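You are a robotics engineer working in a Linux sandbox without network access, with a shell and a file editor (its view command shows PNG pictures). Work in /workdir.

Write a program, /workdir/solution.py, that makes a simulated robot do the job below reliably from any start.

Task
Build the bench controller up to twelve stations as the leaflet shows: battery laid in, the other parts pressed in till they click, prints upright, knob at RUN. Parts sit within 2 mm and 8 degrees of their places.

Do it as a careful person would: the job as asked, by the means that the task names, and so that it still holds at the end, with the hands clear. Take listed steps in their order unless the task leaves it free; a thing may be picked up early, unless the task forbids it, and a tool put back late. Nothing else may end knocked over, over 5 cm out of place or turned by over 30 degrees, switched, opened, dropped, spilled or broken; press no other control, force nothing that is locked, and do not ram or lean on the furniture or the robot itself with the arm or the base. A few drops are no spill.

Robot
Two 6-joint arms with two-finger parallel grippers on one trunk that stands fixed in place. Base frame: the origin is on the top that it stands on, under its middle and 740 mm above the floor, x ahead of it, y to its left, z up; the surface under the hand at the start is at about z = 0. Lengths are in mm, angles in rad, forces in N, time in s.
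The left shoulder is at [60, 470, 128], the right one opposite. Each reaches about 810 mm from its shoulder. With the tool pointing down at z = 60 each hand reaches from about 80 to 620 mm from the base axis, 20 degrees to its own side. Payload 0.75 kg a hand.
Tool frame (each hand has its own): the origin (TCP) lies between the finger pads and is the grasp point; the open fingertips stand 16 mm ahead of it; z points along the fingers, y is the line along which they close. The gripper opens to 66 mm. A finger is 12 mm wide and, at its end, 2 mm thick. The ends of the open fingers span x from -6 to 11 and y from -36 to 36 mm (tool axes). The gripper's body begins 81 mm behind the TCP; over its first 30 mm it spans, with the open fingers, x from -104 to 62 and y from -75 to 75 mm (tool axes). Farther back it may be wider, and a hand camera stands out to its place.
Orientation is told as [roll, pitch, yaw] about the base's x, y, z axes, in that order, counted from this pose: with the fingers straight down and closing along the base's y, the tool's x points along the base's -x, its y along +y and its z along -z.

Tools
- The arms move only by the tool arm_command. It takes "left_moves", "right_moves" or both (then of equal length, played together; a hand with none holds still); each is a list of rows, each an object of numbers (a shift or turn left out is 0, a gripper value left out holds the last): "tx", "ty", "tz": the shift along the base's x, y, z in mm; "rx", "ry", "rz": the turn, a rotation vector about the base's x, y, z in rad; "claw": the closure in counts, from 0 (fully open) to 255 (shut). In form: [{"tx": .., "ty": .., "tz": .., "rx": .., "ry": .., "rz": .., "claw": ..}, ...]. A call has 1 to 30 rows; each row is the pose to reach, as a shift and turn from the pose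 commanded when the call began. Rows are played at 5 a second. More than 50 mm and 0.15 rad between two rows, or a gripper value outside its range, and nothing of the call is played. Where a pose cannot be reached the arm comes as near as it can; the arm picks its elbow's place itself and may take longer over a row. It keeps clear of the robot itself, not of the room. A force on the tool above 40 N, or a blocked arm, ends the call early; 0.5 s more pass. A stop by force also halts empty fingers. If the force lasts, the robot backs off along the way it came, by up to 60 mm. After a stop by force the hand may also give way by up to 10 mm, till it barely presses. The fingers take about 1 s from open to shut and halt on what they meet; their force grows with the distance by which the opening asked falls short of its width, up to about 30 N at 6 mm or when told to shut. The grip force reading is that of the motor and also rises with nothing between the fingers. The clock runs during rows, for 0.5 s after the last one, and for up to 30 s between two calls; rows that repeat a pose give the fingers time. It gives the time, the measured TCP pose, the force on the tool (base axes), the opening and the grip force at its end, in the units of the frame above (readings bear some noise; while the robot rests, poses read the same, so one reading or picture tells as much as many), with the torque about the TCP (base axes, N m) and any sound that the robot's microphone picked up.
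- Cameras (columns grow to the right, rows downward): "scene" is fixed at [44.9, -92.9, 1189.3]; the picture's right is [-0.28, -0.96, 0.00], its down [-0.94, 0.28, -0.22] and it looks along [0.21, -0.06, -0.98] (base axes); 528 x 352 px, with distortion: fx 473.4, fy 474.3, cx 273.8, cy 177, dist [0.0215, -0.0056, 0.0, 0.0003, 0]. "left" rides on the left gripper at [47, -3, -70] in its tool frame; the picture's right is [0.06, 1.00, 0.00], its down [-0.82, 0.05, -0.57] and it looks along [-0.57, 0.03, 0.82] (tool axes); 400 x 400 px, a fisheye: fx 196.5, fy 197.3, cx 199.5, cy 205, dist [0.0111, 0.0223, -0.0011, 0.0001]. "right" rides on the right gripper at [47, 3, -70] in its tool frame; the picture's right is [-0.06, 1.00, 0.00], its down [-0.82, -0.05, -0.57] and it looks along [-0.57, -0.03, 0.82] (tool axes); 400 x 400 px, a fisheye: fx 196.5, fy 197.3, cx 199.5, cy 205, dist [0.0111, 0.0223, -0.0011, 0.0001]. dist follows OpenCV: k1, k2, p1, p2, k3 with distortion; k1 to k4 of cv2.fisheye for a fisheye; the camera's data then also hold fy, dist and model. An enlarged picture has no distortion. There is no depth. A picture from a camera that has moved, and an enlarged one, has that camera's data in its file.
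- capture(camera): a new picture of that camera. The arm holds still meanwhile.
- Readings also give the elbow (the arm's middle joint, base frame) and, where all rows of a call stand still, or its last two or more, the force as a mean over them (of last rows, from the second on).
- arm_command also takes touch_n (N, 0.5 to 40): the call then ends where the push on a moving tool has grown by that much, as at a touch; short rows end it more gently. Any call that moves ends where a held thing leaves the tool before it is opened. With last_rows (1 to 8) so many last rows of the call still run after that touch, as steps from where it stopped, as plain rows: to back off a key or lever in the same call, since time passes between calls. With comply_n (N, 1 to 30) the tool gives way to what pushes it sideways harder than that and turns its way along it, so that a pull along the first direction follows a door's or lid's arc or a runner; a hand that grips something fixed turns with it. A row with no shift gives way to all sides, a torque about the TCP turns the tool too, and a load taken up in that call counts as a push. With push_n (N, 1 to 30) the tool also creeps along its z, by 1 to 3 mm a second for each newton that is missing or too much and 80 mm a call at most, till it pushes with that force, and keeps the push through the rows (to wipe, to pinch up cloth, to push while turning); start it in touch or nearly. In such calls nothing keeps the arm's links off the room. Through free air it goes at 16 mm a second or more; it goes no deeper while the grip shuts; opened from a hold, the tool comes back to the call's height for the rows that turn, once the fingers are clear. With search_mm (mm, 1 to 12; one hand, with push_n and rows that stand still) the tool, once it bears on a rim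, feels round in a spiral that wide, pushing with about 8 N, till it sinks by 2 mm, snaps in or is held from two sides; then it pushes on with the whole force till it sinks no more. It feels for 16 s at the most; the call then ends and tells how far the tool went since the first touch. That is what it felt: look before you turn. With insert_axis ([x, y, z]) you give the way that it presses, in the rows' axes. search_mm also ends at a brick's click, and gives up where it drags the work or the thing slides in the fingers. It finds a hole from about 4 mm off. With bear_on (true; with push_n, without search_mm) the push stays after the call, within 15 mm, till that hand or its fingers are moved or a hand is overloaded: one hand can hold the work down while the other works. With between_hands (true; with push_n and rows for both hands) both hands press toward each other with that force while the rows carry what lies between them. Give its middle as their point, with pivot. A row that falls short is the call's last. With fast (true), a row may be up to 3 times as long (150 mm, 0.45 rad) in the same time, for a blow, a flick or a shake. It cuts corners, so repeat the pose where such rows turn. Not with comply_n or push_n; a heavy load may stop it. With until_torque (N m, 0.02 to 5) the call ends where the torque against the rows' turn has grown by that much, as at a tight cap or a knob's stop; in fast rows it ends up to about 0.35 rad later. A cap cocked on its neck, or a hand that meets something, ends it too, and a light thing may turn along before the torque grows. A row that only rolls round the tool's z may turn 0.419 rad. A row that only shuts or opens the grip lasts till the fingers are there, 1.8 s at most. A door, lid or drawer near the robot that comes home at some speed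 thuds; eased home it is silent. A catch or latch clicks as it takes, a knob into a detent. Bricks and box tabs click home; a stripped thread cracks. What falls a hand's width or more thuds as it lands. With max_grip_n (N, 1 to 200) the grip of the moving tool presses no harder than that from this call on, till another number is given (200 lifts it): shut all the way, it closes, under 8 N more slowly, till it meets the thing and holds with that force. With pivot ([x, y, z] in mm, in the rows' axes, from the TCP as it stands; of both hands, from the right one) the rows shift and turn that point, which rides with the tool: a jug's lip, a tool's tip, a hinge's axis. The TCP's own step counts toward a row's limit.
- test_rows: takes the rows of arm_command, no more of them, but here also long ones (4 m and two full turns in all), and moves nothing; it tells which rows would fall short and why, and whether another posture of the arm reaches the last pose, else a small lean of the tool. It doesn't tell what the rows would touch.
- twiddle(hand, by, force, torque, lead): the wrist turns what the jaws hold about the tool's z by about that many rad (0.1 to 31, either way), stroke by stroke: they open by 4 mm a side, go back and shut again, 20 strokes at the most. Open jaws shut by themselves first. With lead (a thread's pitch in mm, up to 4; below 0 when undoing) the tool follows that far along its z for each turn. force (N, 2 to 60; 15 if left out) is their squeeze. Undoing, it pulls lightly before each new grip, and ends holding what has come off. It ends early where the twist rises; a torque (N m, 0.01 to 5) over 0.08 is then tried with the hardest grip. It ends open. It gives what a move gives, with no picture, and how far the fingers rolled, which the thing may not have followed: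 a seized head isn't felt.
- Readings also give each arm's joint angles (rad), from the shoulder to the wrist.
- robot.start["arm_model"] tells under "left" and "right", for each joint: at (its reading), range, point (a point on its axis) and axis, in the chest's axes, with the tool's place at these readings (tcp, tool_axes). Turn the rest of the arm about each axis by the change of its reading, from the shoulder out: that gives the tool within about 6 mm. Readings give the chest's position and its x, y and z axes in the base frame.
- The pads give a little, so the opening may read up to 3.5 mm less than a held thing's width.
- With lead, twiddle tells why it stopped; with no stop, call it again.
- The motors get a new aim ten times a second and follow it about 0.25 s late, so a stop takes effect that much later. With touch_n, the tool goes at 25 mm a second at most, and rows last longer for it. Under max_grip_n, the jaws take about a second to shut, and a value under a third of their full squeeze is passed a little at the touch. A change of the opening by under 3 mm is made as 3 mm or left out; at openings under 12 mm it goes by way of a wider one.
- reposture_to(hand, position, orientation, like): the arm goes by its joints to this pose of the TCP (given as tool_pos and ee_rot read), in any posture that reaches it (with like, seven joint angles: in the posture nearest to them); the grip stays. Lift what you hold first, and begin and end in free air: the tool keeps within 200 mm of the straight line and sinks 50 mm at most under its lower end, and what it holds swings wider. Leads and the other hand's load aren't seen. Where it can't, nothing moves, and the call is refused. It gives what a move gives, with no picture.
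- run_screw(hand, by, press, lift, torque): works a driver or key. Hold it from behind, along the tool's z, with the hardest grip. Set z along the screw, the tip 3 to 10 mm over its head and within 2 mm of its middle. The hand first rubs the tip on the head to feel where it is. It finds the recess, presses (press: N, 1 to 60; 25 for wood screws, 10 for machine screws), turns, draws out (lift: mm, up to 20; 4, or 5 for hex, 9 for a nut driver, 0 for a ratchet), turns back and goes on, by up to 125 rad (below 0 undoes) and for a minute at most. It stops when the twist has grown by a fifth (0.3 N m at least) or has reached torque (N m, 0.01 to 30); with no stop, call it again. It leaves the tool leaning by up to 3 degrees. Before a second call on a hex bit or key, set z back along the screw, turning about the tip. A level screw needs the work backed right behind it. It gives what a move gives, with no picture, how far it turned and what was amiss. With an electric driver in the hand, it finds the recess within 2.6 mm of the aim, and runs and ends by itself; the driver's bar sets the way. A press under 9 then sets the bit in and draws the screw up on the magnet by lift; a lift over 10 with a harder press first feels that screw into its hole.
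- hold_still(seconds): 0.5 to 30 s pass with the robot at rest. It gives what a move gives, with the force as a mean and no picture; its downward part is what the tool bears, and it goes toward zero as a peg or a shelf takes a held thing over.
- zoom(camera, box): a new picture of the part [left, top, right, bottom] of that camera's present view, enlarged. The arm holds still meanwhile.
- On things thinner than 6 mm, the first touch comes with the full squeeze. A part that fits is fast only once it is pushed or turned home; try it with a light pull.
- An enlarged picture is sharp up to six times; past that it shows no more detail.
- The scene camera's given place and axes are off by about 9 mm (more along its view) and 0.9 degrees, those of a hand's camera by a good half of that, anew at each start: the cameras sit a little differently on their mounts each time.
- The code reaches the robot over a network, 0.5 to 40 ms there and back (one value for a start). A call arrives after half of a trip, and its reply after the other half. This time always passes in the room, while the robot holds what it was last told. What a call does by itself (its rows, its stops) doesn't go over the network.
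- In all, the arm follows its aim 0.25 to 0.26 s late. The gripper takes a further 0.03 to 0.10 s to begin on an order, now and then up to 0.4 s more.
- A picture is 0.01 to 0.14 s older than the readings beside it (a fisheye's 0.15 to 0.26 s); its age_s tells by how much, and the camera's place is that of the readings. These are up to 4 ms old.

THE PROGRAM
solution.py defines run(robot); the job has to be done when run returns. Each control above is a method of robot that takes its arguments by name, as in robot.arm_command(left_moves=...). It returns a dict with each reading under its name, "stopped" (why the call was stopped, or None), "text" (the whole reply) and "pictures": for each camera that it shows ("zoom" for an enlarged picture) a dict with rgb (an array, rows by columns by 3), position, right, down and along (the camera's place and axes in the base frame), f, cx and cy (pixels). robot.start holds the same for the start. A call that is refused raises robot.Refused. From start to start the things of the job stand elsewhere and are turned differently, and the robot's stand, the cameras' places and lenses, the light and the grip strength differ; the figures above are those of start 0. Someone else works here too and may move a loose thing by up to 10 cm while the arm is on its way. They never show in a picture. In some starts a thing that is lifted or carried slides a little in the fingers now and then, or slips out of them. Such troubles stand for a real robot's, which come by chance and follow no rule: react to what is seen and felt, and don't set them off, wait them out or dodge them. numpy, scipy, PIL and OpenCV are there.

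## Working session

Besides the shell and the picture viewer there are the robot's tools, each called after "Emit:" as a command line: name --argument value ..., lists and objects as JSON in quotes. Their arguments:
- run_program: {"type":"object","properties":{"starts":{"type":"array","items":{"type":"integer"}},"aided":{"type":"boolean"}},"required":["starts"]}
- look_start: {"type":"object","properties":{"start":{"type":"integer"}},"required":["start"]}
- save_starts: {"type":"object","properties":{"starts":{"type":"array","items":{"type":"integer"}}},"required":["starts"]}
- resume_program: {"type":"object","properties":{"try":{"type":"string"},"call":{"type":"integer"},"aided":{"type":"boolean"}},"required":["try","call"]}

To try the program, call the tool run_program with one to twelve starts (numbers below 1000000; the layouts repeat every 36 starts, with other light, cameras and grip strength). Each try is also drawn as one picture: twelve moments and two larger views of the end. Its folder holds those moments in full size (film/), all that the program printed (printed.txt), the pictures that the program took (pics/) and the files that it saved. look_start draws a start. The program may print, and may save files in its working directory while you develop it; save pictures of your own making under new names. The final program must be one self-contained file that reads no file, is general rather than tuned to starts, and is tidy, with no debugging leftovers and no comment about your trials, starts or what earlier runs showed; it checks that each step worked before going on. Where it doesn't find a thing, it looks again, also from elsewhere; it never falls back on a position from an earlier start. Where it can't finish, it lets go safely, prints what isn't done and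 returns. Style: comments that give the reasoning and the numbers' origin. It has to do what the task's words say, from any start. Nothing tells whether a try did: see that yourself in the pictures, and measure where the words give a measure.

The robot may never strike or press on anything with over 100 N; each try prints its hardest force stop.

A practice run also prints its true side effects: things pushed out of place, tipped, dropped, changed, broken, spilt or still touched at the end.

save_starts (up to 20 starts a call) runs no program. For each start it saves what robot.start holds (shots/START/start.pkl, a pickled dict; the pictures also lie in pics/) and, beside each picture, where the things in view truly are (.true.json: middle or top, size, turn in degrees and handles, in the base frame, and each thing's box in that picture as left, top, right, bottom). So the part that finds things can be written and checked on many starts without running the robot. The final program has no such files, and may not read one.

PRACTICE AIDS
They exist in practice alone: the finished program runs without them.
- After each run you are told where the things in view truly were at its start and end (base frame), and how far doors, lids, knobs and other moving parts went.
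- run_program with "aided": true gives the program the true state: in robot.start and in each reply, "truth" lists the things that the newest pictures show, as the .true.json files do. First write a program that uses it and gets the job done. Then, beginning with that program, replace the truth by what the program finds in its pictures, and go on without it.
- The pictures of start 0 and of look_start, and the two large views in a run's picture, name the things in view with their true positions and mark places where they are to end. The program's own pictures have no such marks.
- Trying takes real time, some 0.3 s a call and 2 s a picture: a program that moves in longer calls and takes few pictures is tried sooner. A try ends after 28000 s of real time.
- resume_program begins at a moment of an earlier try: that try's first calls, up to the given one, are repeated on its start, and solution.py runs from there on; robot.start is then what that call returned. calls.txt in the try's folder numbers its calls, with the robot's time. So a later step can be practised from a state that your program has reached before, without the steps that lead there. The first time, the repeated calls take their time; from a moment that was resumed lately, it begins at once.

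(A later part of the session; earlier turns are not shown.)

```bash
cd /workdir && cat src/40_gripper.py src/45_room.py src/50_arm.py src/55_calibration.py
```

```text
# ---------------------------------------------------------------------------------------------
# The gripper. Here its frame has the origin midway between the fingertips, 16 mm ahead of the
# TCP, since the fingers toe in and grip with their ends.
# ---------------------------------------------------------------------------------------------

TIP_AHEAD = 16.0
FULL_OPENING = 66.0
DOWN = np.diag([-1.0, 1.0, -1.0])  # the tool's axes at roll, pitch and yaw 0


def finger_solids(opening, length=60.0):
    """The two wedges, as fitted to their outlines in the hand cameras."""
    def ring(side, back):
        near, far = 5.1 + 0.215 * back, -5.1 - 0.337 * back
        inner, outer = opening / 2 + 0.08 + 0.096 * back, opening / 2 + 1.5 + 0.437 * back
        return level(rect((near + far) / 2, side * (inner + outer) / 2, near - far, outer - inner), -back)
    return [Solid(ring(side, length), ring(side, 0)) for side in (-1, 1)]


def find_fingers(picture, opening):
    """The gripper's pose in a picture whose camera pose is given in the gripper's own frame."""
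    shape = Shape(finger_solids(opening, 36), spacing=1.5)
    shape.sharp[:] = False  # black on black: only the outlines show, and not those of the cut ends
    shape.contrast[:] = unit(DARKER)
    shape.tag = np.where(shape.axis[:, 2] < -35, 'cut', '')
    hold = stiffness([4, 4, 4, 0.006, 0.006, 0.006], inv(picture.camera))  # the mount's stated errors
    fits = [fit_edges(picture, shape, pose(shift), hold, 24, covered=['cut'], prior=np.eye(4))
            for shift in [(0, 0, 0), (6, 0, 0), (-6, 0, 0), (0, 6, 0), (0, -6, 0)]]
    return max(fits, key=lambda fit: fit.support)


# ---------------------------------------------------------------------------------------------
# Keeping clear: the hand is a cloud of points and all else is boxes.
# ---------------------------------------------------------------------------------------------

def box_points(low, high, spacing):
    """A grid of points on a box's faces."""
    axes = [np.linspace(a, b, math.ceil((b - a) / spacing) + 1) for a, b in zip(low, high)]
    grid = np.array(list(itertools.product(*axes)))
    return grid[((grid == low) | (grid == high)).any(1)]


# The gripper's body within its stated bounds, as the other hand's camera shows it: the rail, the
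# camera, the bracket opposite, and the motors up to the wrist.
BODY_POINTS = np.vstack([box_points(low, high, 26) for low, high in [
    ((-26, -75, -123), (24, 75, -97)), ((35, -18, -108), (59, 18, -86)),
    ((-107, -44, -152), (-55, 44, -110)), ((-45, -38, -250), (33, 38, -150))]])
# One shut finger's inner and outer face; it tapers over its last 54 mm, and its carriage is 58 mm wide.
FINGER_POINTS = np.array([
    (side * min(5.1 + taper * back, 29), y, -back) for back in (0, 3, 6, 10, 14, 19, 25, 32, 42, 54, 68, 84)
    for y, taper in ((0.096 * back, 0.337), (1.5 + 0.437 * min(back, 54), 0.215)) for side in (-1, 0, 1)])


def finger_points(opening):
    one = FINGER_POINTS + EY * opening / 2
    return np.vstack([one, one * [1, -1, 1]])


def box(T, corners, padding=0.0):
    """An obstacle: the box around corners that are given in the frame T, padded all round."""
    low, high = np.min(corners, 0), np.max(corners, 0)
    return inv(T @ pose((low + high) / 2)), (high - low) / 2, padding


class Room:
    """The obstacles at one moment; the bench itself is the plane z = 0."""

    def __init__(self, boxes):
        self.frames, self.halves, self.paddings = map(np.array, zip(*boxes))

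    def distances(self, points, which=slice(None)):
        frames = self.frames[which]
        out = np.abs(frames[:, :3, :3] @ points.T + frames[:, :3, 3:]) - self.halves[which, :, None]
        return (np.sqrt((np.maximum(out, 0) ** 2).sum(1)) + np.minimum(out.max(1), 0)
                - self.paddings[which, None])

    def clearance(self, points):
        """The least distance of the points from the boxes, told up to 30 mm."""
        middle = points.mean(0, keepdims=True)
        near = self.distances(middle)[:, 0] < np.linalg.norm(points - middle, axis=1).max() + 30
        return self.distances(points, near).min(initial=30)

    def hides(self, points, eye, grow=0.0):
        """Which points lie in or behind a box, grown by that much, as seen from the eye."""
        hidden = np.zeros(len(points), bool)
        for frame, half in zip(self.frames, self.halves + grow):
            start = apply(frame, points)
            way = apply(frame, eye) - start + 1e-9
            a, b = (-half - start) / way, (half - start) / way
            hidden |= np.minimum(a, b).max(1, initial=0) < np.maximum(a, b).min(1, initial=1)
        return hidden


def column(T, radius, low, high, padding=0.0):
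    """An eight-sided obstacle round the z axis of T, as four crossed boxes."""
    return [box(T @ pose(R=turn(EZ * k * 45 * DEG)), [(-radius, -0.41 * radius, low), (radius, 0.41 * radius, high)],
                padding) for k in range(4)]


def fixture_boxes(shoulders):
    """The camera mast, whose boom leans back by 17 degrees, and the arms' feet and motors."""
    mast = pose(np.mean(shoulders, 0) * [1, 1, 0] - EX * 60)
    boxes = [*column(mast, 53, 0, 70),
             box(mast @ pose(EZ * 70, turn(EY * -17 * DEG)), [(-25, -25, 0), (25, 25, 600)], 10)]
    for shoulder in shoulders:  # the robot won't bring a hand within about 97 mm of an arm's axis
        foot = pose(shoulder * [1, 1, 0])
        boxes += column(foot, 103, 0, 20) + column(foot, 70, 0, 165, 24)
    return boxes


def housing_boxes(housing, leaflet, hollow):
    """The housing on its board, and what stands behind it.

    Its thin walls could pass between the hand's points, so it is hollow only for reaching in.
    """
    solids = [prism(rect(0, 0, *HOUSING_SIZE), 0, 52 if hollow else RIM_Z), prism(rect(0, 0, 342, 240), 0, 15),
              prism(rect(88, 58, 6, 6), 0, 88)]
    if hollow:  # the walls, the terminals' ledge, the sockets on the left deck and the cover's posts
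        solids += [*HOUSING.screens, prism(rect(34, -83, 208, 23), 0, 64), prism(rect(34, -98, 208, 9), 0, 60),
                   prism(rect(-110, -3, 32, 194), 0, 73.5)]
        solids += [prism(rect(x, y, 7, 7), 0, 80) for x in (-70, 138.5) for y in (-104, -1)]
    # A carton and a spool are kept in the bench's back corners; each is given 15 mm all round.
    solids.append(prism(rect(472, 368, 160, 125), 0, 80))
    return ([box(housing, solid.corners) for solid in solids] + column(housing @ pose((-515, 372, 0)), 80, 0, 105)
            + [box(housing @ leaflet, [(-212, 0, -150), (212, 310, 0)], 4)])


# ---------------------------------------------------------------------------------------------
# An arm. Its links and joint ranges are those of robot.start['arm_model']. The six joints are
# waist, shoulder, elbow, forearm roll, wrist pitch and tool roll.
# ---------------------------------------------------------------------------------------------

UPPER_ARM, FOREARM, HAND = np.array([59.55, 0, 300]), 300.0, 199.8
TCP_TO_GRIPPER = pose((3.1, 0, TIP_AHEAD))  # the fingers' ends span x from -6 to 11
# The ranges less room for corrections. The elbow keeps 7 mm short of full stretch, and the wrist
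# off its singularity at pitch 0.
JOINTS_LOW = np.array([-2.2, -1.2, 0.5, -2.3, 0.2, -2.9])
JOINTS_HIGH = np.array([2.2, 1.16, 2.9, 2.3, 2.08, 2.9])
# Measured in small steps: friction holds a joint till its aim is this far ahead (the low end of
# what was seen, so that corrections don't overshoot), and gravity shifts that band by SAG.
FRICTION_LAG = np.array([2, 11, 5, 2, 3, 3]) * 1e-3
SAG = np.array([0, 6, 3, 0, 8, 0]) * 1e-3
# N mm a rad, from how the torque read at each joint grows with its distance from its aim.
JOINT_STIFFNESS = np.array([43, 265, 227, 78, 50, 10]) * 1e3
PARKED = np.array([0, -0.5, 1.9, 0, 1.74, 0])  # the tool points down at about (280, +-470, 260)


class Setback(Exception):
    """A step did not go as planned; the work goes on from a new look."""


class Arm:
    def __init__(self, robot, side):
        self.robot, self.side, self.sign = robot, side, 1 if side == 'left' else -1
        self.shoulder = np.array([60.0, 470 * self.sign, 128])
        self.offsets, self.stand = np.zeros(6), np.eye(4)  # its errors, see Calibration
        self.heading = np.zeros(6)  # the way that each joint last went
        self.sounds, self.awkward = '', []  # what was heard, and postures in which a step failed
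        self.part, self.grasp = None, None  # what it holds, and the gripper's pose in that part's frame
        self.read(robot.start)
        self.aim, self.swaying = self.q - SAG, False
        self.lens = robot.start['pictures'][side]
        self.stated_mount = inv(self.links(self.q)[0] @ TCP_TO_GRIPPER) @ stated_camera(self.lens)
        self.mount, self.bench_colour = self.stated_mount, None

    def links(self, q):
        """The TCP's pose, and a point and the direction of each joint's axis."""
        upper = turn(EZ * q[0]) @ turn(EY * q[1])
        fore = upper @ turn(EY * q[2])
        rolled = fore @ turn(EZ * q[3])
        hand = rolled @ turn(EY * q[4]) @ turn(EZ * q[5])
        elbow = self.shoulder + upper @ UPPER_ARM
        wrist = elbow + fore[:, 2] * FOREARM
        return (pose(wrist + hand[:, 2] * HAND, hand),
                np.array([self.shoulder, self.shoulder, elbow, wrist, wrist, wrist]),
                np.array([EZ, upper[:, 1], upper[:, 1], fore[:, 2], rolled[:, 1], hand[:, 2]]))

    def jacobian(self, q, point):
        """Shift and turn (base axes) of a point that rides on the hand, for each joint."""
        _, points, axes = self.links(q)
        return np.c_[np.cross(axes, point - points), axes].T

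    def gripper(self, q=None):
        """Where the gripper truly is at these joint readings, or now."""
        return self.stand @ self.links((self.q if q is None else q) + self.offsets)[0] @ TCP_TO_GRIPPER

    def solve(self, gripper, leeway=0.0):
        """The joint readings that put the gripper there, elbow up; None if it can't be reached."""
        gripper = inv(self.stand) @ gripper
        R = gripper[:3, :3]
        x, y, z = gripper[:3, 3] - R @ (TCP_TO_GRIPPER[:3, 3] + EZ * HAND) - self.shoulder
        upper, span = math.hypot(*UPPER_ARM), math.hypot(x, y, z)
        if not 20 < span < upper + FOREARM:
            return None
        slope, waist = math.atan2(math.hypot(x, y), z), math.atan2(y, x)
        shoulder = (slope - math.acos((upper ** 2 + span ** 2 - FOREARM ** 2) / (2 * upper * span))
                    - math.atan2(UPPER_ARM[0], UPPER_ARM[2]))
        fore = slope + math.acos((FOREARM ** 2 + span ** 2 - upper ** 2) / (2 * FOREARM * span))
        M = (turn(EZ * waist) @ turn(EY * fore)).T @ R
        q = np.array([waist, shoulder, fore - shoulder, math.atan2(M[1, 2], M[0, 2]),
                      math.atan2(math.hypot(M[0, 2], M[1, 2]), M[2, 2]),
                      math.atan2(M[2, 1], -M[2, 0])]) - self.offsets
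        return q if ((q > JOINTS_LOW - leeway) & (q < JOINTS_HIGH + leeway)).all() else None

    def refine(self, tcp):
        """The joints are read to 1 mrad only; this brings them in line with the finer TCP pose."""
        now = self.links(self.q)[0]
        weight = np.array([1, 1, 1, 200, 200, 200])
        J = self.jacobian(self.q, now[:3, 3]) * weight[:, None]
        self.q = self.q + np.linalg.solve(J.T @ J + 400 * np.eye(6), J.T @ (gap(now, tcp) * weight))

    def read(self, reply):
        mirror = np.array([-self.sign, 1, 1, -self.sign, 1, -self.sign])
        self.q = np.array(reply[f'{self.side}_joint angles'])[[0, 1, 3, 4, 5, 6]] * mirror
        roll, pitch, yaw = reply[f'{self.side}_ee_rot']
        self.refine(pose(reply[f'{self.side}_tool_pos'],
                         turn(EZ * yaw) @ turn(EY * pitch) @ turn(EX * roll) @ DOWN))
        self.opening, self.reply = reply[f'{self.side}_grip_width'], reply
        self.sounds += reply.get('heard') or ''

    def play(self, aims, opening=None):
        """Sends joint aims as rows, 20 to a call so that a row's turn stays under half a turn."""
        for first in range(0, len(aims), 20):
            start, part = self.links(self.aim)[0], aims[first:first + 20]
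            rows = [dict(zip(('tx', 'ty', 'tz', 'rx', 'ry', 'rz'), gap(start, self.links(q)[0]).tolist()))
                    for q in part]
            if opening is not None:
                rows[0]['claw'] = round(255 * (1 - min(max(opening / FULL_OPENING, 0), 1)))
            try:
                self.read(self.robot.arm_command(**{f'{self.side}_moves': rows}))
            except self.robot.Refused as refusal:
                raise Setback(f'a move was refused: {refusal}') from refusal
            self.aim, self.swaying = part[-1], True
            if self.reply['stopped'] or 'out of reach' in self.reply['text']:
                self.aim, self.heading = self.q - SAG, np.zeros(6)
                return False
        return True

    def between(self, a, b, stride=44.0):
        """Evenly spaced joint values after a and up to b, within a row's 50 mm and 0.15 rad."""
        count = 1
        while True:
            qs = np.linspace(a, b, count + 1)
            poses = [self.links(q)[0] for q in qs]
            moves = np.linalg.norm(np.reshape(list(map(gap, poses, poses[1:])), (-1, 2, 3)), axis=2)
            excess = (moves / [stride, 0.14]).max()
            if excess <= 1:
                return list(qs[1:])
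            count = math.ceil(count * excess)

    def move(self, path, stride=44.0, opening=None, trust=0.7):
        """Goes through free air by these joint readings, aiming ahead by what friction takes."""
        aims, last = [self.aim], self.q
        for q in path:
            self.heading = np.where(np.abs(q - last) > 0.0015 + FRICTION_LAG / 8, np.sign(q - last), self.heading)
            aims += self.between(aims[-1], q - SAG + FRICTION_LAG * self.heading, stride)
            last = q
        if len(aims) > 2:  # the soft arm overshoots unless it eases in
            aims.insert(-1, 0.2 * aims[-2] + 0.8 * aims[-1])
        if not self.play(aims[1:], opening):
            if 'held thing' not in self.reply['text']:
                self.awkward.append(last)
            raise Setback((self.reply['stopped'] or f'the {self.side} arm fell short').split(';')[0])
        # The robot doesn't tell its aim, so that is reckoned anew from where the arm came to rest.
        # Each aim errs by some 2 mrad by chance, which is why one move isn't trusted in full.
        self.aim = self.aim + trust * (self.q - last)

    def settle(self, gripper, within=(0.7, 1.5, 0.025), tries=8):
        """Corrects the gripper's pose till it is within so many mm across, mm in height and rad."""
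        for _ in range(tries):
            miss = gap(self.gripper(), gripper)
            if (np.array([math.hypot(*miss[:2]), abs(miss[2]), np.linalg.norm(miss[3:])]) < within).all():
                return
            if self.push() > 12:  # more than friction feigns: it bears on something
                return
            self.move([self.reach(gripper)], trust=0.6)

    def reach(self, gripper):
        q = self.solve(gripper, leeway=0.05)
        if q is None:
            raise Setback(f'out of the {self.side} arm\'s reach')
        return q

    def straight(self, gripper, stride=20.0, **options):
        """Moves the fingertips along a straight line."""
        start = self.gripper()
        way = gap(start, gripper)
        shares = np.linspace(0, 1, math.ceil(np.linalg.norm(way[:3]) / stride) + 1)[1:]
        self.move([self.reach(pose(start[:3, 3] + s * way[:3], turn(s * way[3:]) @ start[:3, :3]))
                   for s in shares], **options)

    def lifted(self, q, height, slant=0.0):
        """Joint readings with the fingertips that much higher; at full stretch the hand leans out.

        With a slant of 1, the lowest 14 mm of that way lie about along the fingers.
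        """
        G = self.gripper(q)
        G[:3, 3] += [*(-slant * min(height, 14) * G[:2, 2]), height]
        outward = unit(np.cross(G[:3, 3] - self.shoulder, EZ))
        for lean in sorted(np.linspace(-0.7, 0.7, 141), key=abs):
            higher = self.solve(pose(G[:3, 3], turn(outward * lean) @ G[:3, :3]), leeway=0.05)
            # Long moves are less exact, so high up the elbow is kept more bent.
            if higher is not None and np.abs(higher - q).max() < 1.2 and higher[2] > min(0.4 + height / 400, 0.7):
                return higher
        return q

    def glide(self, q, heights, slant=0.0):
        """Moves the fingertips up or down, through these heights over their place at q."""
        self.move([self.lifted(q, height, slant) for height in heights])

    def rise(self):
        self.glide(self.q, (4, 10, 19, 31, 45))

    def lean(self, rest, force, wiggle=False):
        """Aims beyond `rest` by what each joint gives under that force, to push straight down.

        A wiggle adds 4 N sideways, once all round, which frees a part that sticks on a lead-in.
        """
        tips = (self.links(self.q)[0] @ TCP_TO_GRIPPER)[:3, 3]
        give, aims = self.jacobian(self.q, tips)[:3] / JOINT_STIFFNESS, [self.aim]
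        for push in [*level(circle(0, 0, 8, 8), -force)] * wiggle + [-force * EZ]:
            aims += self.between(aims[-1], rest + push @ give)
        return self.play(aims[1:])

    def push(self):
        """How hard the hand bears down."""
        return self.reply[f'{self.side}_contact_force'][2]

    def has_clicked(self):
        """Whether a part was heard to snap home, and not to pop out again."""
        return self.sounds.count('snap') > self.sounds.count('pop')

    def reluctance(self, q):
        """A cost that steers away from postures in which steps have failed, and bars them after three."""
        failures = sum(max(0, 1 - np.linalg.norm((q - bad) * [4, 4, 4, 1, 1, 0.5])) for bad in self.awkward)
        return 6 * failures ** 2 if failures < 2.4 else math.inf

    def is_parked(self):
        return np.abs(self.q - PARKED)[:3].max() < 0.1

    def camera(self, q=None):
        return self.gripper(q) @ self.mount

    def set_fingers(self, opening):
        if not self.play([self.aim], opening):  # a stop by force halts the fingers and takes the push off
            self.play([self.aim], opening)

    def rest(self, seconds):
        self.read(self.robot.hold_still(seconds=seconds))
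        self.swaying = False

    def look(self, point, radius):
        """An enlarged picture of the ball around a point; the lens is close to equidistant."""
        ray = apply(inv(self.camera()), point)
        f, size = self.lens['f'], self.lens['rgb'].shape[0]
        centre = [self.lens['cx'], self.lens['cy']] + unit(ray[:2]) * f * math.acos(unit(ray)[2])
        half = np.clip(f * math.atan2(radius, np.linalg.norm(ray)), size / 12, 0.42 * size)
        centre = np.clip(centre, half + 20, size - half - 20)
        return self.zoom([*(centre - half), *(centre + half)])

    def zoom(self, box):
        if self.swaying:  # a picture is up to 0.26 s older than the readings that go with it
            self.rest(0.5)
        reply = self.robot.zoom(camera=self.side, box=[float(v) for v in box])
        data, self.sounds = reply['pictures']['zoom'], self.sounds + (reply.get('heard') or '')
        self.refine(stated_camera(data) @ inv(TCP_TO_GRIPPER @ self.stated_mount))
        return Picture(data, self.camera(), self.bench_colour)

    def look_wide(self):
        return self.zoom(np.array([0.08, 0.08, 0.92, 0.92]) * self.lens['rgb'].shape[0])

    def fingers(self):
        """The fingers as they stand in the camera's way."""
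        return [(solid, self.gripper()) for solid in finger_solids(self.opening, 75)]

    def sees(self, q, points, room, margin):
        """Which points its camera shows well at q with the fingers open, with so many mm to spare."""
        camera = self.camera(q)
        rays = unit(points - camera[:3, 3])
        # Enlarged pictures reach 52 degrees from the lens's axis, and flat views tell little.
        seen = (rays @ camera[:3, 2] > math.cos((46 - margin / 5) * DEG)) & (rays[:, 2] < -0.6)
        for solid in finger_solids(FULL_OPENING, 75):  # three times nearer, so a third of the margin
            seen[seen] = ~solid.hides(apply(inv(self.gripper(q)), points[seen]), self.mount[:3, 3], margin / 3)
        seen[seen] = ~room.hides(points[seen], camera[:3, 3], margin * 0.7)
        return seen

    def load_pose(self):
        return self.gripper() @ inv(self.grasp)


class Calibration:
    """Solves for both arms' joint offsets and camera mounts, and for the housing's place.

    The fingertips lie millimetres and degrees from where they are read, but a constant offset
    at each joint accounts for that to about 0.5 mm. Every sighting of the housing, which stands
    still, tells of the offsets, and every sighting of the fingers tells of the mount.
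    """

    # Spreads of the unknowns. For each arm: the offsets, the wrist's being the larger, the
    # mount's stated errors, and a shift and tilt of the whole arm.
    # Then the housing, which stands level on the bench.
    SPREADS = np.array(([0.012] * 3 + [0.04] * 3 + [5] * 3 + [0.008] * 3
                        + [5, 5, 1.5, 0.004, 0.004, 0.001]) * 2
                       + [30, 30, 0.3, 0.001, 0.001, 0.1])

    def __init__(self, arms, housing):
        self.arms, self.sightings, self.x = arms, [], np.zeros(42)
        self.first = self.housing = pose(housing[:3, 3] * [1, 1, 0], turn(EZ * rotvec(housing)[2]))

    def add(self, arm, picture, fit, of_fingers=False):
        seen = inv(picture.camera) @ fit.T
        # On top of the picture's own errors, the readings are good to 0.2 mm and 1 mrad.
        play = np.linalg.inv(stiffness([0.2] * 3 + [0.001] * 3, seen))
        covariance = 2 * np.linalg.inv(fit.information + 1e-3 * np.eye(6)) + play @ play.T
        if of_fingers:  # their shape is too roughly known to tell how the camera is turned
            covariance += np.diag([0, 0, 0, 0.01, 0.01, 0.01]) ** 2
        weight = np.linalg.inv(np.linalg.cholesky(covariance))
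        self.sightings.append((arm, None if of_fingers else arm.q, seen, weight))
        for _ in range(10):
            if self.improve() < 0.003:
                break

    def improve(self):
        """One Gauss-Newton step, in which sightings that disagree with the rest count less."""
        normal, pull = np.diag(self.SPREADS ** -2), -self.x / self.SPREADS ** 2
        for arm, q, seen, weight in self.sightings:
            J, at = np.zeros((6, 42)), 18 * self.arms.index(arm)
            J[:, at + 6:at + 12] = stiffness(np.ones(6), inv(seen))
            if q is None:
                miss = unstep(inv(arm.mount @ seen))
            else:
                T = arm.gripper(q) @ arm.mount @ seen
                miss = unstep(inv(T) @ self.housing)
                J[:, at:at + 6] = np.kron(np.eye(2), T[:3, :3].T) @ arm.jacobian(q + arm.offsets, T[:3, 3])
                J[:, at + 12:at + 18] = stiffness(np.ones(6), inv(T) @ pose(arm.shoulder))
                J[:, 36:] = -np.eye(6)
            J, miss = weight @ J, weight @ miss
            share = min(1, 4 / max(np.linalg.norm(miss), 1e-9))
            normal, pull = normal + share * J.T @ J, pull + share * J.T @ miss
        change = np.linalg.solve(normal, pull)
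        self.x = self.x + change
        for arm, x in zip(self.arms, self.x[:36].reshape(2, 18)):
            arm.offsets, arm.mount = x[:6], arm.stated_mount @ step(x[6:12])
            arm.stand = pose(arm.shoulder) @ step(x[12:]) @ pose(-arm.shoulder)
        self.housing = self.first @ step(self.x[36:])
        return np.abs(change / self.SPREADS).max()
```

```bash
cd /workdir && cat src/60_bench.py src/65_scout.py
```

```text
# ---------------------------------------------------------------------------------------------
# Getting about. One arm works at a time, while the other is parked.
# ---------------------------------------------------------------------------------------------

# Places of the housing to look at, from how far, and with what lean of the tool in degrees.
CALIBRATION_VIEWS = [(0, 0, 220, 0), (0, 0, 150, 25), (-60, -60, 100, 0), (40, 40, 110, 35),
                     (60, -60, 100, 20), (-80, 40, 120, 40), (0, -40, 90, 0), (0, 0, 130, 30)]


def effort(a, b):
    """Roughly the seconds that a move between two sets of joint values takes."""
    return np.linalg.norm((a - b) * [2.2, 2.2, 2, 1.4, 1.4, 1.4])


def leaning(lean, spacing):
    """The tool's axes at a lean, for all bearings and rolls so many degrees apart."""
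    return [turn(turn(EZ * bearing * DEG) @ EX * lean * DEG) @ turn(EZ * roll * DEG) @ DOWN
            for bearing in range(0, 360 if lean else 1, spacing) for roll in range(0, 360, spacing)]


class Bench:
    """The two arms, what is known of the things around them, and moving and looking among these."""

    def __init__(self, robot):
        self.robot = robot
        self.arms = [Arm(robot, 'left'), Arm(robot, 'right')]
        self.calibration, self.parts = None, []
        self.shunned = []  # places where a part could not be put down
        self.leaflet = pose(EY * 190, turn(EX * LEAFLET_SLOPE))  # taken as close till it is seen

    @property
    def housing(self):
        return self.calibration.housing

    def is_over_housing(self, point):
        return (2 * np.abs(apply(inv(self.housing), point)[:2]) < HOUSING_SIZE).all()

    def room(self, without=None, hollow=False):
        boxes = fixture_boxes([apply(arm.stand, arm.shoulder) for arm in self.arms])
        if self.calibration:
            boxes += housing_boxes(self.housing, self.leaflet, hollow)
        return Room(boxes + [box(place, solid.corners) for solid, place in self.part_solids(without)])

    def part_solids(self, without=None):
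        return [(solid, part.T) for part in self.parts if part is not without for solid in part.kind.shape.solids]

    def blockers(self, arm, picture, point, radius, without=None):
        """What hides some of the ball around a point in the arm's picture."""
        solids = arm.fingers() + self.part_solids(without) + [(solid, self.housing) for solid in HOUSING.screens]
        return [(solid, place) for solid, place in solids
                if solid.hides(apply(inv(place), [point]), apply(inv(place), picture.camera[:3, 3]), radius)[0]]

    @staticmethod
    def leeway(arm, q, room, hand):
        """How far the hand (points in the gripper's frame) and the forearm are from anything."""
        points, (_, joints, _) = apply(arm.gripper(q), hand), arm.links(q)
        forearm = room.distances(np.linspace(joints[2], joints[3], 8)).min() - 35
        return min(room.clearance(points), points[:, 2].min(), forearm)

    def route(self, arm, goal, room, hand):
        """The lowest of some ways to the goal that is clear; None if none is."""
        def ways():
            yield []
            for a, b in sorted(itertools.product((20, 70, 120, 180), repeat=2), key=sum):
                yield [arm.lifted(start, a), arm.lifted(goal, b)]
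            for a, b in itertools.product((120, 30), repeat=2):
                yield [arm.lifted(start, a), *[np.r_[q[0], PARKED[1:5], q[5]] for q in (start, goal)],
                       arm.lifted(goal, b)]

        def is_clear(q, margin):
            tips = arm.gripper(q)[:3, 3]  # the given ends may be nearer to things than the margin
            return self.leeway(arm, q, room, hand) > min(
                margin, *[free - 3 + margin * np.linalg.norm((tips - end)[:2]) / 150 for end, free in ends])

        start = arm.q
        ends = [(arm.gripper(q)[:3, 3], self.leeway(arm, q, room, hand)) for q in (start, goal)]
        for margin in (22, 11):  # the arm cuts corners by up to a centimetre
            for way in ways():
                stops = [start, *way, goal]
                if all(is_clear(q, margin) for a, b in zip(stops, stops[1:]) for q in arm.between(a, b, 25)):
                    return stops[1:]
        return None

    def travel(self, arm, goal, opening=FULL_OPENING):
        """Goes to these joint readings with what it holds, or else with the fingers so far open."""
        for other in self.arms:
            if other is not arm and not other.is_parked():
                self.park(other)
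        hand = [BODY_POINTS, finger_points(arm.opening if arm.part else opening)]
        if arm.part:
            hand.append(apply(inv(arm.grasp), arm.part.hull))
        way = self.route(arm, goal, self.room(arm.part), np.vstack(hand))
        if way is None:
            arm.awkward.append(goal)
            raise Setback(f'no clear way for the {arm.side} arm')
        arm.move(way, opening=None if arm.part else opening)

    def park(self, arm):
        goal = np.r_[PARKED[:5], np.clip(arm.q[5], -1.5, 1.5)]
        way = self.route(arm, goal, self.room(), np.vstack([BODY_POINTS, finger_points(arm.opening)]))
        arm.move(way or [arm.lifted(arm.q, 120), np.r_[arm.q[0], goal[1:]], goal])

    def viewpoints(self, arm, point, distance, leans, without=None):
        """Joint readings at which the tool points at a place from that far and the camera sees it."""
        room, options = self.room(without), []
        hand = np.vstack([BODY_POINTS, finger_points(FULL_OPENING)])
        for lean in leans:
            for R in leaning(lean, 45):
                q = arm.solve(pose(point - R[:, 2] * distance, R))
                if q is not None:
                    options.append((effort(arm.q, q) + 0.02 * abs(lean - leans[0]) + 2 * arm.reluctance(q), q))
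        for _, q in sorted(options, key=lambda option: option[0]):
            eye = arm.camera(q)[:3, 3]
            if (self.leeway(arm, q, room, hand) > 25
                    and not room.hides([point + unit(eye - point) * 22], eye, grow=6)[0]):
                yield q

    def overlook(self, arm, point, distance, places):
        """Goes to the viewpoint for a point from which most of these places show; False if none."""
        room = self.room()
        options = list(itertools.islice(self.viewpoints(arm, point, distance, (0, 20, 35, 50)), 30))
        if options:
            self.travel(arm, max(options, key=lambda q: math.sqrt(arm.sees(q, places, room, 14).sum())
                                 - 0.5 * effort(arm.q, q)))
        return bool(options)

    def first_sight(self):
        """The housing's rough pose by the scene camera or, if an arm hides it there, by a hand's."""
        data = self.robot.capture(camera='scene')['pictures']['scene']
        fit = find_housing(Picture(data, stated_camera(data)))
        for height, arm in itertools.product((260, 200), self.arms):
            if fit.support < 0.33:  # a wrong fit finds a fifth of the edges at most
                across = turn(EX * -arm.sign * 30 * DEG) @ turn(EZ * -arm.sign * 90 * DEG) @ DOWN
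                self.travel(arm, arm.reach(pose((330, 0.7 * height * arm.sign, height), across)))
                fit = find_housing(arm.look_wide(), arm.fingers())
                note('lookout', arm, fit.edges and fit.edges.picture, fit)
        if fit.support < 0.33:
            raise Setback('the housing was not found')
        return fit.T

    def sight_housing(self, arm, point, radius, reach):
        """Looks at the housing around a point and adds that to the calibration, if it shows well."""
        picture, blockers = arm.look(point, radius), arm.fingers()
        hold, scale = stiffness([20] * 3 + [0.1] * 3), picture.scale_at(point)
        rough = fit_edges(picture, HOUSING_OUTLINE, self.housing, hold, reach * scale, blockers)
        fit = fit_edges(picture, HOUSING, rough.T, hold, 2.5 * scale, blockers)
        if fit.support < 0.6:
            fit = fit_edges(picture, HOUSING, find_housing(picture, blockers).T, hold, 3, blockers)
        note('housing', arm, picture, fit)
        if fit.support < 0.6 or fit.count < 120:
            return False
        self.calibration.add(arm, picture, fit)
        return True

    def sight_fingers(self, arm):
        picture = arm.zoom((100, 130, 300, 330))
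        picture.camera = arm.mount
        arm.bench_colour = np.percentile(picture.rgb.reshape(-1, 3), 75, axis=0)
        fit = find_fingers(picture, arm.opening)
        note('fingers', arm, picture, fit)
        if fit.support > 0.8:
            self.calibration.add(arm, picture, fit, of_fingers=True)
        return fit.support > 0.8

    def calibrate_arm(self, arm):
        found = 0
        for x, roll in itertools.product((330, 430), (0, 1, 2, -1, -2)):  # till bare bench is behind them
            if found < 2:
                self.travel(arm, arm.reach(pose((x, 470 * arm.sign, 110), turn(EZ * roll) @ DOWN)))
                found += self.sight_fingers(arm)
        postures = []
        for x, y, distance, lean in CALIBRATION_VIEWS * 2:
            point = apply(self.housing, (x, y, RIM_Z))
            options = list(itertools.islice(self.viewpoints(arm, point, distance, (lean, lean + 20)), 40))
            if options:  # the more the postures differ, the better the joints' errors are told apart
                self.travel(arm, max(options, key=lambda q: min([np.linalg.norm(q - p) for p in postures], default=0)
                                     - 0.2 * effort(arm.q, q)))
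                if self.sight_housing(arm, point, 0.56 * (distance + 90), reach=30 if len(postures) < 2 else 8):
                    postures.append(arm.q)
            if len(postures) == len(CALIBRATION_VIEWS):
                break
        if len(postures) < 3:
            raise Setback(f'the {arm.side} camera does not show the housing well enough')

    def get_ready(self):
        """Calibrates both arms on the housing and finds the leaflet."""
        # The hand that is further over on its own side goes first, out of the other's way.
        for arm in sorted(self.arms, key=lambda arm: -arm.sign * arm.gripper()[1, 3]):
            self.park(arm)
        self.calibration, views = Calibration(self.arms, self.first_sight()), []
        for arm in self.arms:
            self.calibrate_arm(arm)
            before_leaflet = apply(self.housing, box_points((-240, 170, 60), (240, 200, 100), 20))
            self.overlook(arm, before_leaflet.mean(0), 240, before_leaflet)
            views.append((arm.look_wide(), arm.fingers()))
            note('leaflet', arm, views[-1][0])
        self.leaflet = find_leaflet(views, self.housing)


# ---------------------------------------------------------------------------------------------
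# Finding the loose parts with the hand cameras.
# ---------------------------------------------------------------------------------------------

class Part:
    """A part that has been seen; socket is where it has been fitted, if it has.

    It is astray while it is known neither to lie flat on the bench at T nor to sit in a socket.
    """

    def __init__(self, kind, T, doubt=12):
        self.kind, self.socket, self.astray = kind, None, False
        self.hull = box_points(kind.shape.corners.min(0), kind.shape.corners.max(0), 12)
        self.put(T, doubt)

    def put(self, T, doubt=12):
        """It has just come to lie within so many mm of there, so earlier pictures no longer count."""
        self.T, self.doubt, self.guesses, self.views, self.lead = T, doubt, [T], [], 0.0

    @property
    def middle(self):
        return apply(self.T, self.kind.shape.middle)

    def same(self, A, B):
        """Whether two poses are one way of lying."""
        shape, columns = self.kind.shape, [2] if self.kind.is_round else [0, 1, 2]
        return (np.linalg.norm(apply(A, shape.middle) - apply(B, shape.middle)) < 5
                and np.abs(A[:3, columns] - B[:3, columns]).max() < 0.3)

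    def weigh(self, picture, blockers):
        """Takes the pose that best explains all its pictures; returns the fit in this new one.

        Several ways of lying can look alike from one side; lead is the best one's margin.
        """
        self.views = self.views[-3:] + [(picture, blockers)]
        found = find_part(picture, self.kind, self.middle * [1, 1, 0], self.doubt, blockers)
        tried, ranking = [], []
        for T in [fit.T for fit in found[:5]] + self.guesses:
            if not any(self.same(T, other) for other in tried):
                tried.append(T)
                fits = [fit_lying(view, self.kind, T, hiding) for view, hiding in self.views]
                ranking.append((sum(map(evidence, fits)), fits[-1]))
        ranking.sort(key=lambda entry: -entry[0])
        score, best = ranking[0]
        self.lead = score - max([s for s, fit in ranking if not self.same(fit.T, best.T)], default=0)
        self.T, self.doubt, self.guesses = best.T, 6, [fit.T for _, fit in ranking[:5]]
        return best


class Scout:
    """Searches the bench for parts and keeps the bench's list of them up to date."""

    KINDS = [COVER, BATTERY, LINK, CAP, FUSE, GREEN_BLOCK, MODULE, KNOB, WHITE_BLOCK]

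    def __init__(self, bench):
        self.bench = bench

    def missing(self):
        """The kinds of which fewer are known than the job takes."""
        return [kind for kind in self.KINDS if sum(part.kind is kind for part in self.bench.parts)
                < sum(socket.kind is kind for socket in JOB)]

    def in_range(self, points):
        """Which points are in reach on the bench, which is 1.4 m wide with the housing in its middle."""
        x, y, _ = apply(inv(self.bench.housing), points).T
        reach = np.min([np.linalg.norm(points - arm.shoulder, axis=1) for arm in self.bench.arms], 0)
        return (np.abs(x) < 650) & (y < 330) & (points[:, 0] > 0) & (reach < 720)

    def arms_for(self, point):
        """The arms, the better placed first; changing arms takes time, so the one at work is favoured."""
        return sorted(self.bench.arms, key=lambda arm: np.linalg.norm(point - arm.shoulder) + 150 * arm.is_parked())

    def survey(self, distance, start, radius=math.inf):
        """Scans the bench around start from that far, till nothing is missing or all of it is seen."""
        bench = self.bench
        cells = level(np.array(list(itertools.product(range(10, 720, 25), range(-825, 826, 25)))), 10)
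        cells = cells[self.in_range(cells) & (bench.room().distances(cells).min(0) > 12)
                      & (np.linalg.norm((cells - start)[:, :2], axis=1) < radius)]
        while len(cells) and self.missing():
            # Next comes the place with the most unseen bench around it, and not far to go.
            apart = np.linalg.norm(cells[:, None] - cells, axis=2)
            start = cells[np.argmax(np.sqrt((apart < 0.7 * distance).sum(1)) - np.linalg.norm(cells - start, axis=1) / 90)]
            try:
                nearby = cells[np.linalg.norm(cells - start, axis=1) < 1.5 * distance]
                arm = next((arm for arm in self.arms_for(start) if bench.overlook(arm, start, distance, nearby)), None)
                unseen = self.sweep(arm, cells) if arm else cells
            except Setback as setback:
                print(f'Passing over a view: {setback}.')
                unseen = cells
            cells = unseen if len(unseen) < len(cells) else cells[np.linalg.norm(cells - start, axis=1) > 55]

    def sweep(self, arm, cells):
        """Scans all the cells that show from where the arm is; returns the others."""
        left = arm.sees(arm.q, cells, self.bench.room(), 14)
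        unseen, radius = cells[~left], 0.55 * arm.camera()[2, 3]
        while left.any():
            todo = cells[left]
            point = todo[(np.linalg.norm(todo[:, None] - todo, axis=2) < radius).sum(1).argmax()]
            picture = self.scan(arm, point, radius)
            left &= ~picture.holds(picture.pixels(cells), 16) & (cells != point).any(1)
        return unseen

    def scan(self, arm, point, radius):
        """Takes a wide picture around a point, and a close one of each new spot of a part's colour."""
        picture = arm.look(point, radius)
        plane, count = pose((*point[:2], 10)), round(1.8 * radius)
        view, inside = top_view(picture, plane, (2 * count, 2 * count), 0.5)
        across = np.arange(count) * 2 + 1 - count
        grid = apply(plane, np.dstack([*np.meshgrid(across, across), np.zeros((count, count))]))
        inside[inside] = self.in_range(grid[inside])

        def bare():
            seen = inside.copy()
            seen[inside] = arm.sees(arm.q, grid[inside], self.bench.room(), 5)
            return seen

        seen = bare()
        if seen.sum() > 2000:
            arm.bench_colour = picture.bench = np.percentile(view[seen], 70, axis=0)
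        note('scan', arm, picture, point=point, radius=radius)
        for kind in self.KINDS:
            # Any part may have been moved here, but the white one has too many lookalikes to try them all.
            if kind is not WHITE_BLOCK or kind in self.missing():
                for spot in spots(view, seen, picture.bench, kind):
                    if seen[spot] and self.identify(arm, kind, grid[spot]):
                        seen = bare()
        return picture

    def identify(self, arm, kind, point):
        """Adds the part that lies at this point, if one of that colour does."""
        reach = 8 + 0.25 * kind.shape.radius
        radius = kind.shape.radius + reach
        picture = arm.look(point, radius + 10)
        blockers = self.bench.blockers(arm, picture, point, radius)
        rivals = [Part(k, pose(point * [1, 1, 0]) @ k.rests[0], reach)
                  for k in ([MODULE, KNOB] if kind is MODULE else [kind])]
        fit, part = max(((part.weigh(picture, blockers), part) for part in rivals),
                        key=lambda entry: evidence(entry[0]))
        is_new = shows(fit, part.kind) and self.bench.room().clearance(part.middle[None]) > 3
        note('identify', arm, picture, fit, name=part.kind.name, point=point, ok=is_new, lead=part.lead, ev=evidence(fit))
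        if is_new:
            self.bench.parts.append(part)
        return is_new

    def check(self, arm, part):
        """Looks at a known part from where the arm is; False if it doesn't show there."""
        point, radius = part.middle, part.kind.shape.radius + part.doubt + 2
        picture = arm.look(point, radius + 8)
        trial = copy.copy(part)
        fit = trial.weigh(picture, self.bench.blockers(arm, picture, point, radius, part))
        note('check', arm, picture, fit, name=part.kind.name, point=point, ok=shows(fit, part.kind), lead=trial.lead, ev=evidence(fit))
        if not shows(fit, part.kind):
            return False
        vars(part).update(vars(trial))
        return True

    def change_sides(self, arm, options, point, cameras):
        """Goes to the viewpoint that shows a point from the side least like these cameras', but not flatly."""
        def merit(q):
            side = unit(arm.camera(q)[:3, 3] - point)
            return (min([np.linalg.norm(side - unit(camera[:3, 3] - point)) for camera in cameras] + [0.9])
                    - 2 * max(0.7 - side[2], 0) - 0.08 * effort(arm.q, q) - arm.reluctance(q))

        self.bench.travel(arm, max(options, key=merit))

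    def examine(self, part):
        """Looks at a part from a new side; it is astray if it doesn't show twice."""
        point, cameras, misses = part.middle, [view.camera for view, _ in part.views], 0
        for arm, distance in itertools.product(self.arms_for(point), (55, 100, 160)):
            options = list(self.bench.viewpoints(arm, point, distance + part.kind.shape.radius, (0, 20, 40), part))
            if options and misses < 2:
                self.change_sides(arm, options, point, cameras)
                if self.check(arm, part):
                    return
                cameras.append(arm.camera())
                misses += 1
        part.astray = True
        raise Setback(f'the {part.kind.name} is not where it was')

    def ring(self, point, radius, count=6, without=None):
        """So many views of the ball around a point, from all round."""
        bench, views = self.bench, []
        aim = np.r_[point[:2], max(point[2], RIM_Z) if bench.is_over_housing(point) else point[2]]
        arm, options = max(((arm, list(bench.viewpoints(arm, aim, 25 + radius, (0, 20, 35)))) for arm in bench.arms),
                           key=lambda entry: min(len(entry[1]), 20) - entry[0].is_parked())
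        if len(options) < count:
            raise Setback('the place cannot be seen from enough sides')
        while len(views) < count:
            self.change_sides(arm, options, point, [view.camera for view, _ in views])
            picture = arm.look(point, radius)
            note('ring', arm, picture, point=point, radius=radius)
            views.append((picture, bench.blockers(arm, picture, point, radius, without)))
        return views

    def rummage(self, kind, point):
        """Adds the part that lies astray within 75 mm of a point, if one of that kind does."""
        room = self.bench.room(hollow=True)
        centre = np.r_[point[:2], 78 if self.bench.is_over_housing(point) else 34]
        volume = Volume(self.ring(centre, 85), kind, room, centre, (75, 75, 34), 2)
        for spot in volume.spots():
            fits = find_tumbled(self.ring(spot, kind.shape.radius + 40), kind, room, spot)
            part = Part(kind, fits[0].T)
            trace('rummage', kind.name, centre, spot, '%.2f' % volume.likely.max(), part.middle, 'ev %.0f' % sum(map(evidence, fits)), sum(shows(fit, kind) for fit in fits)); [note('tumbled', None, fit.edges.picture, fit, name=kind.name) for fit in fits[:1] if fit.edges]
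            if sum(shows(fit, kind) for fit in fits) >= 3 and room.clearance(part.middle[None]) > 0:
                part.astray = True
                self.bench.parts.append(part)
                return

    def search(self, kind, start, radius, distance):
        """Looks for a missing part within a radius of start, on the bench and in and beside the housing."""
        tiles = apply(self.bench.housing, list(itertools.product((-175, -95, 0, 95, 175), (-55, 55), [0])))
        steps = [lambda: self.survey(distance, start, radius), lambda: self.rummage(kind, start)]
        if self.bench.is_over_housing(start):
            steps.reverse()
        steps += [lambda tile=tile: self.rummage(kind, tile)
                  for tile in sorted(tiles, key=lambda tile: math.dist(tile[:2], start[:2]))
                  if math.dist(tile[:2], start[:2]) < radius]
        for look in steps:
            try:
                if kind in self.missing():
                    look()
            except Setback as setback:
                print(f'Passing over a view: {setback}.')
```

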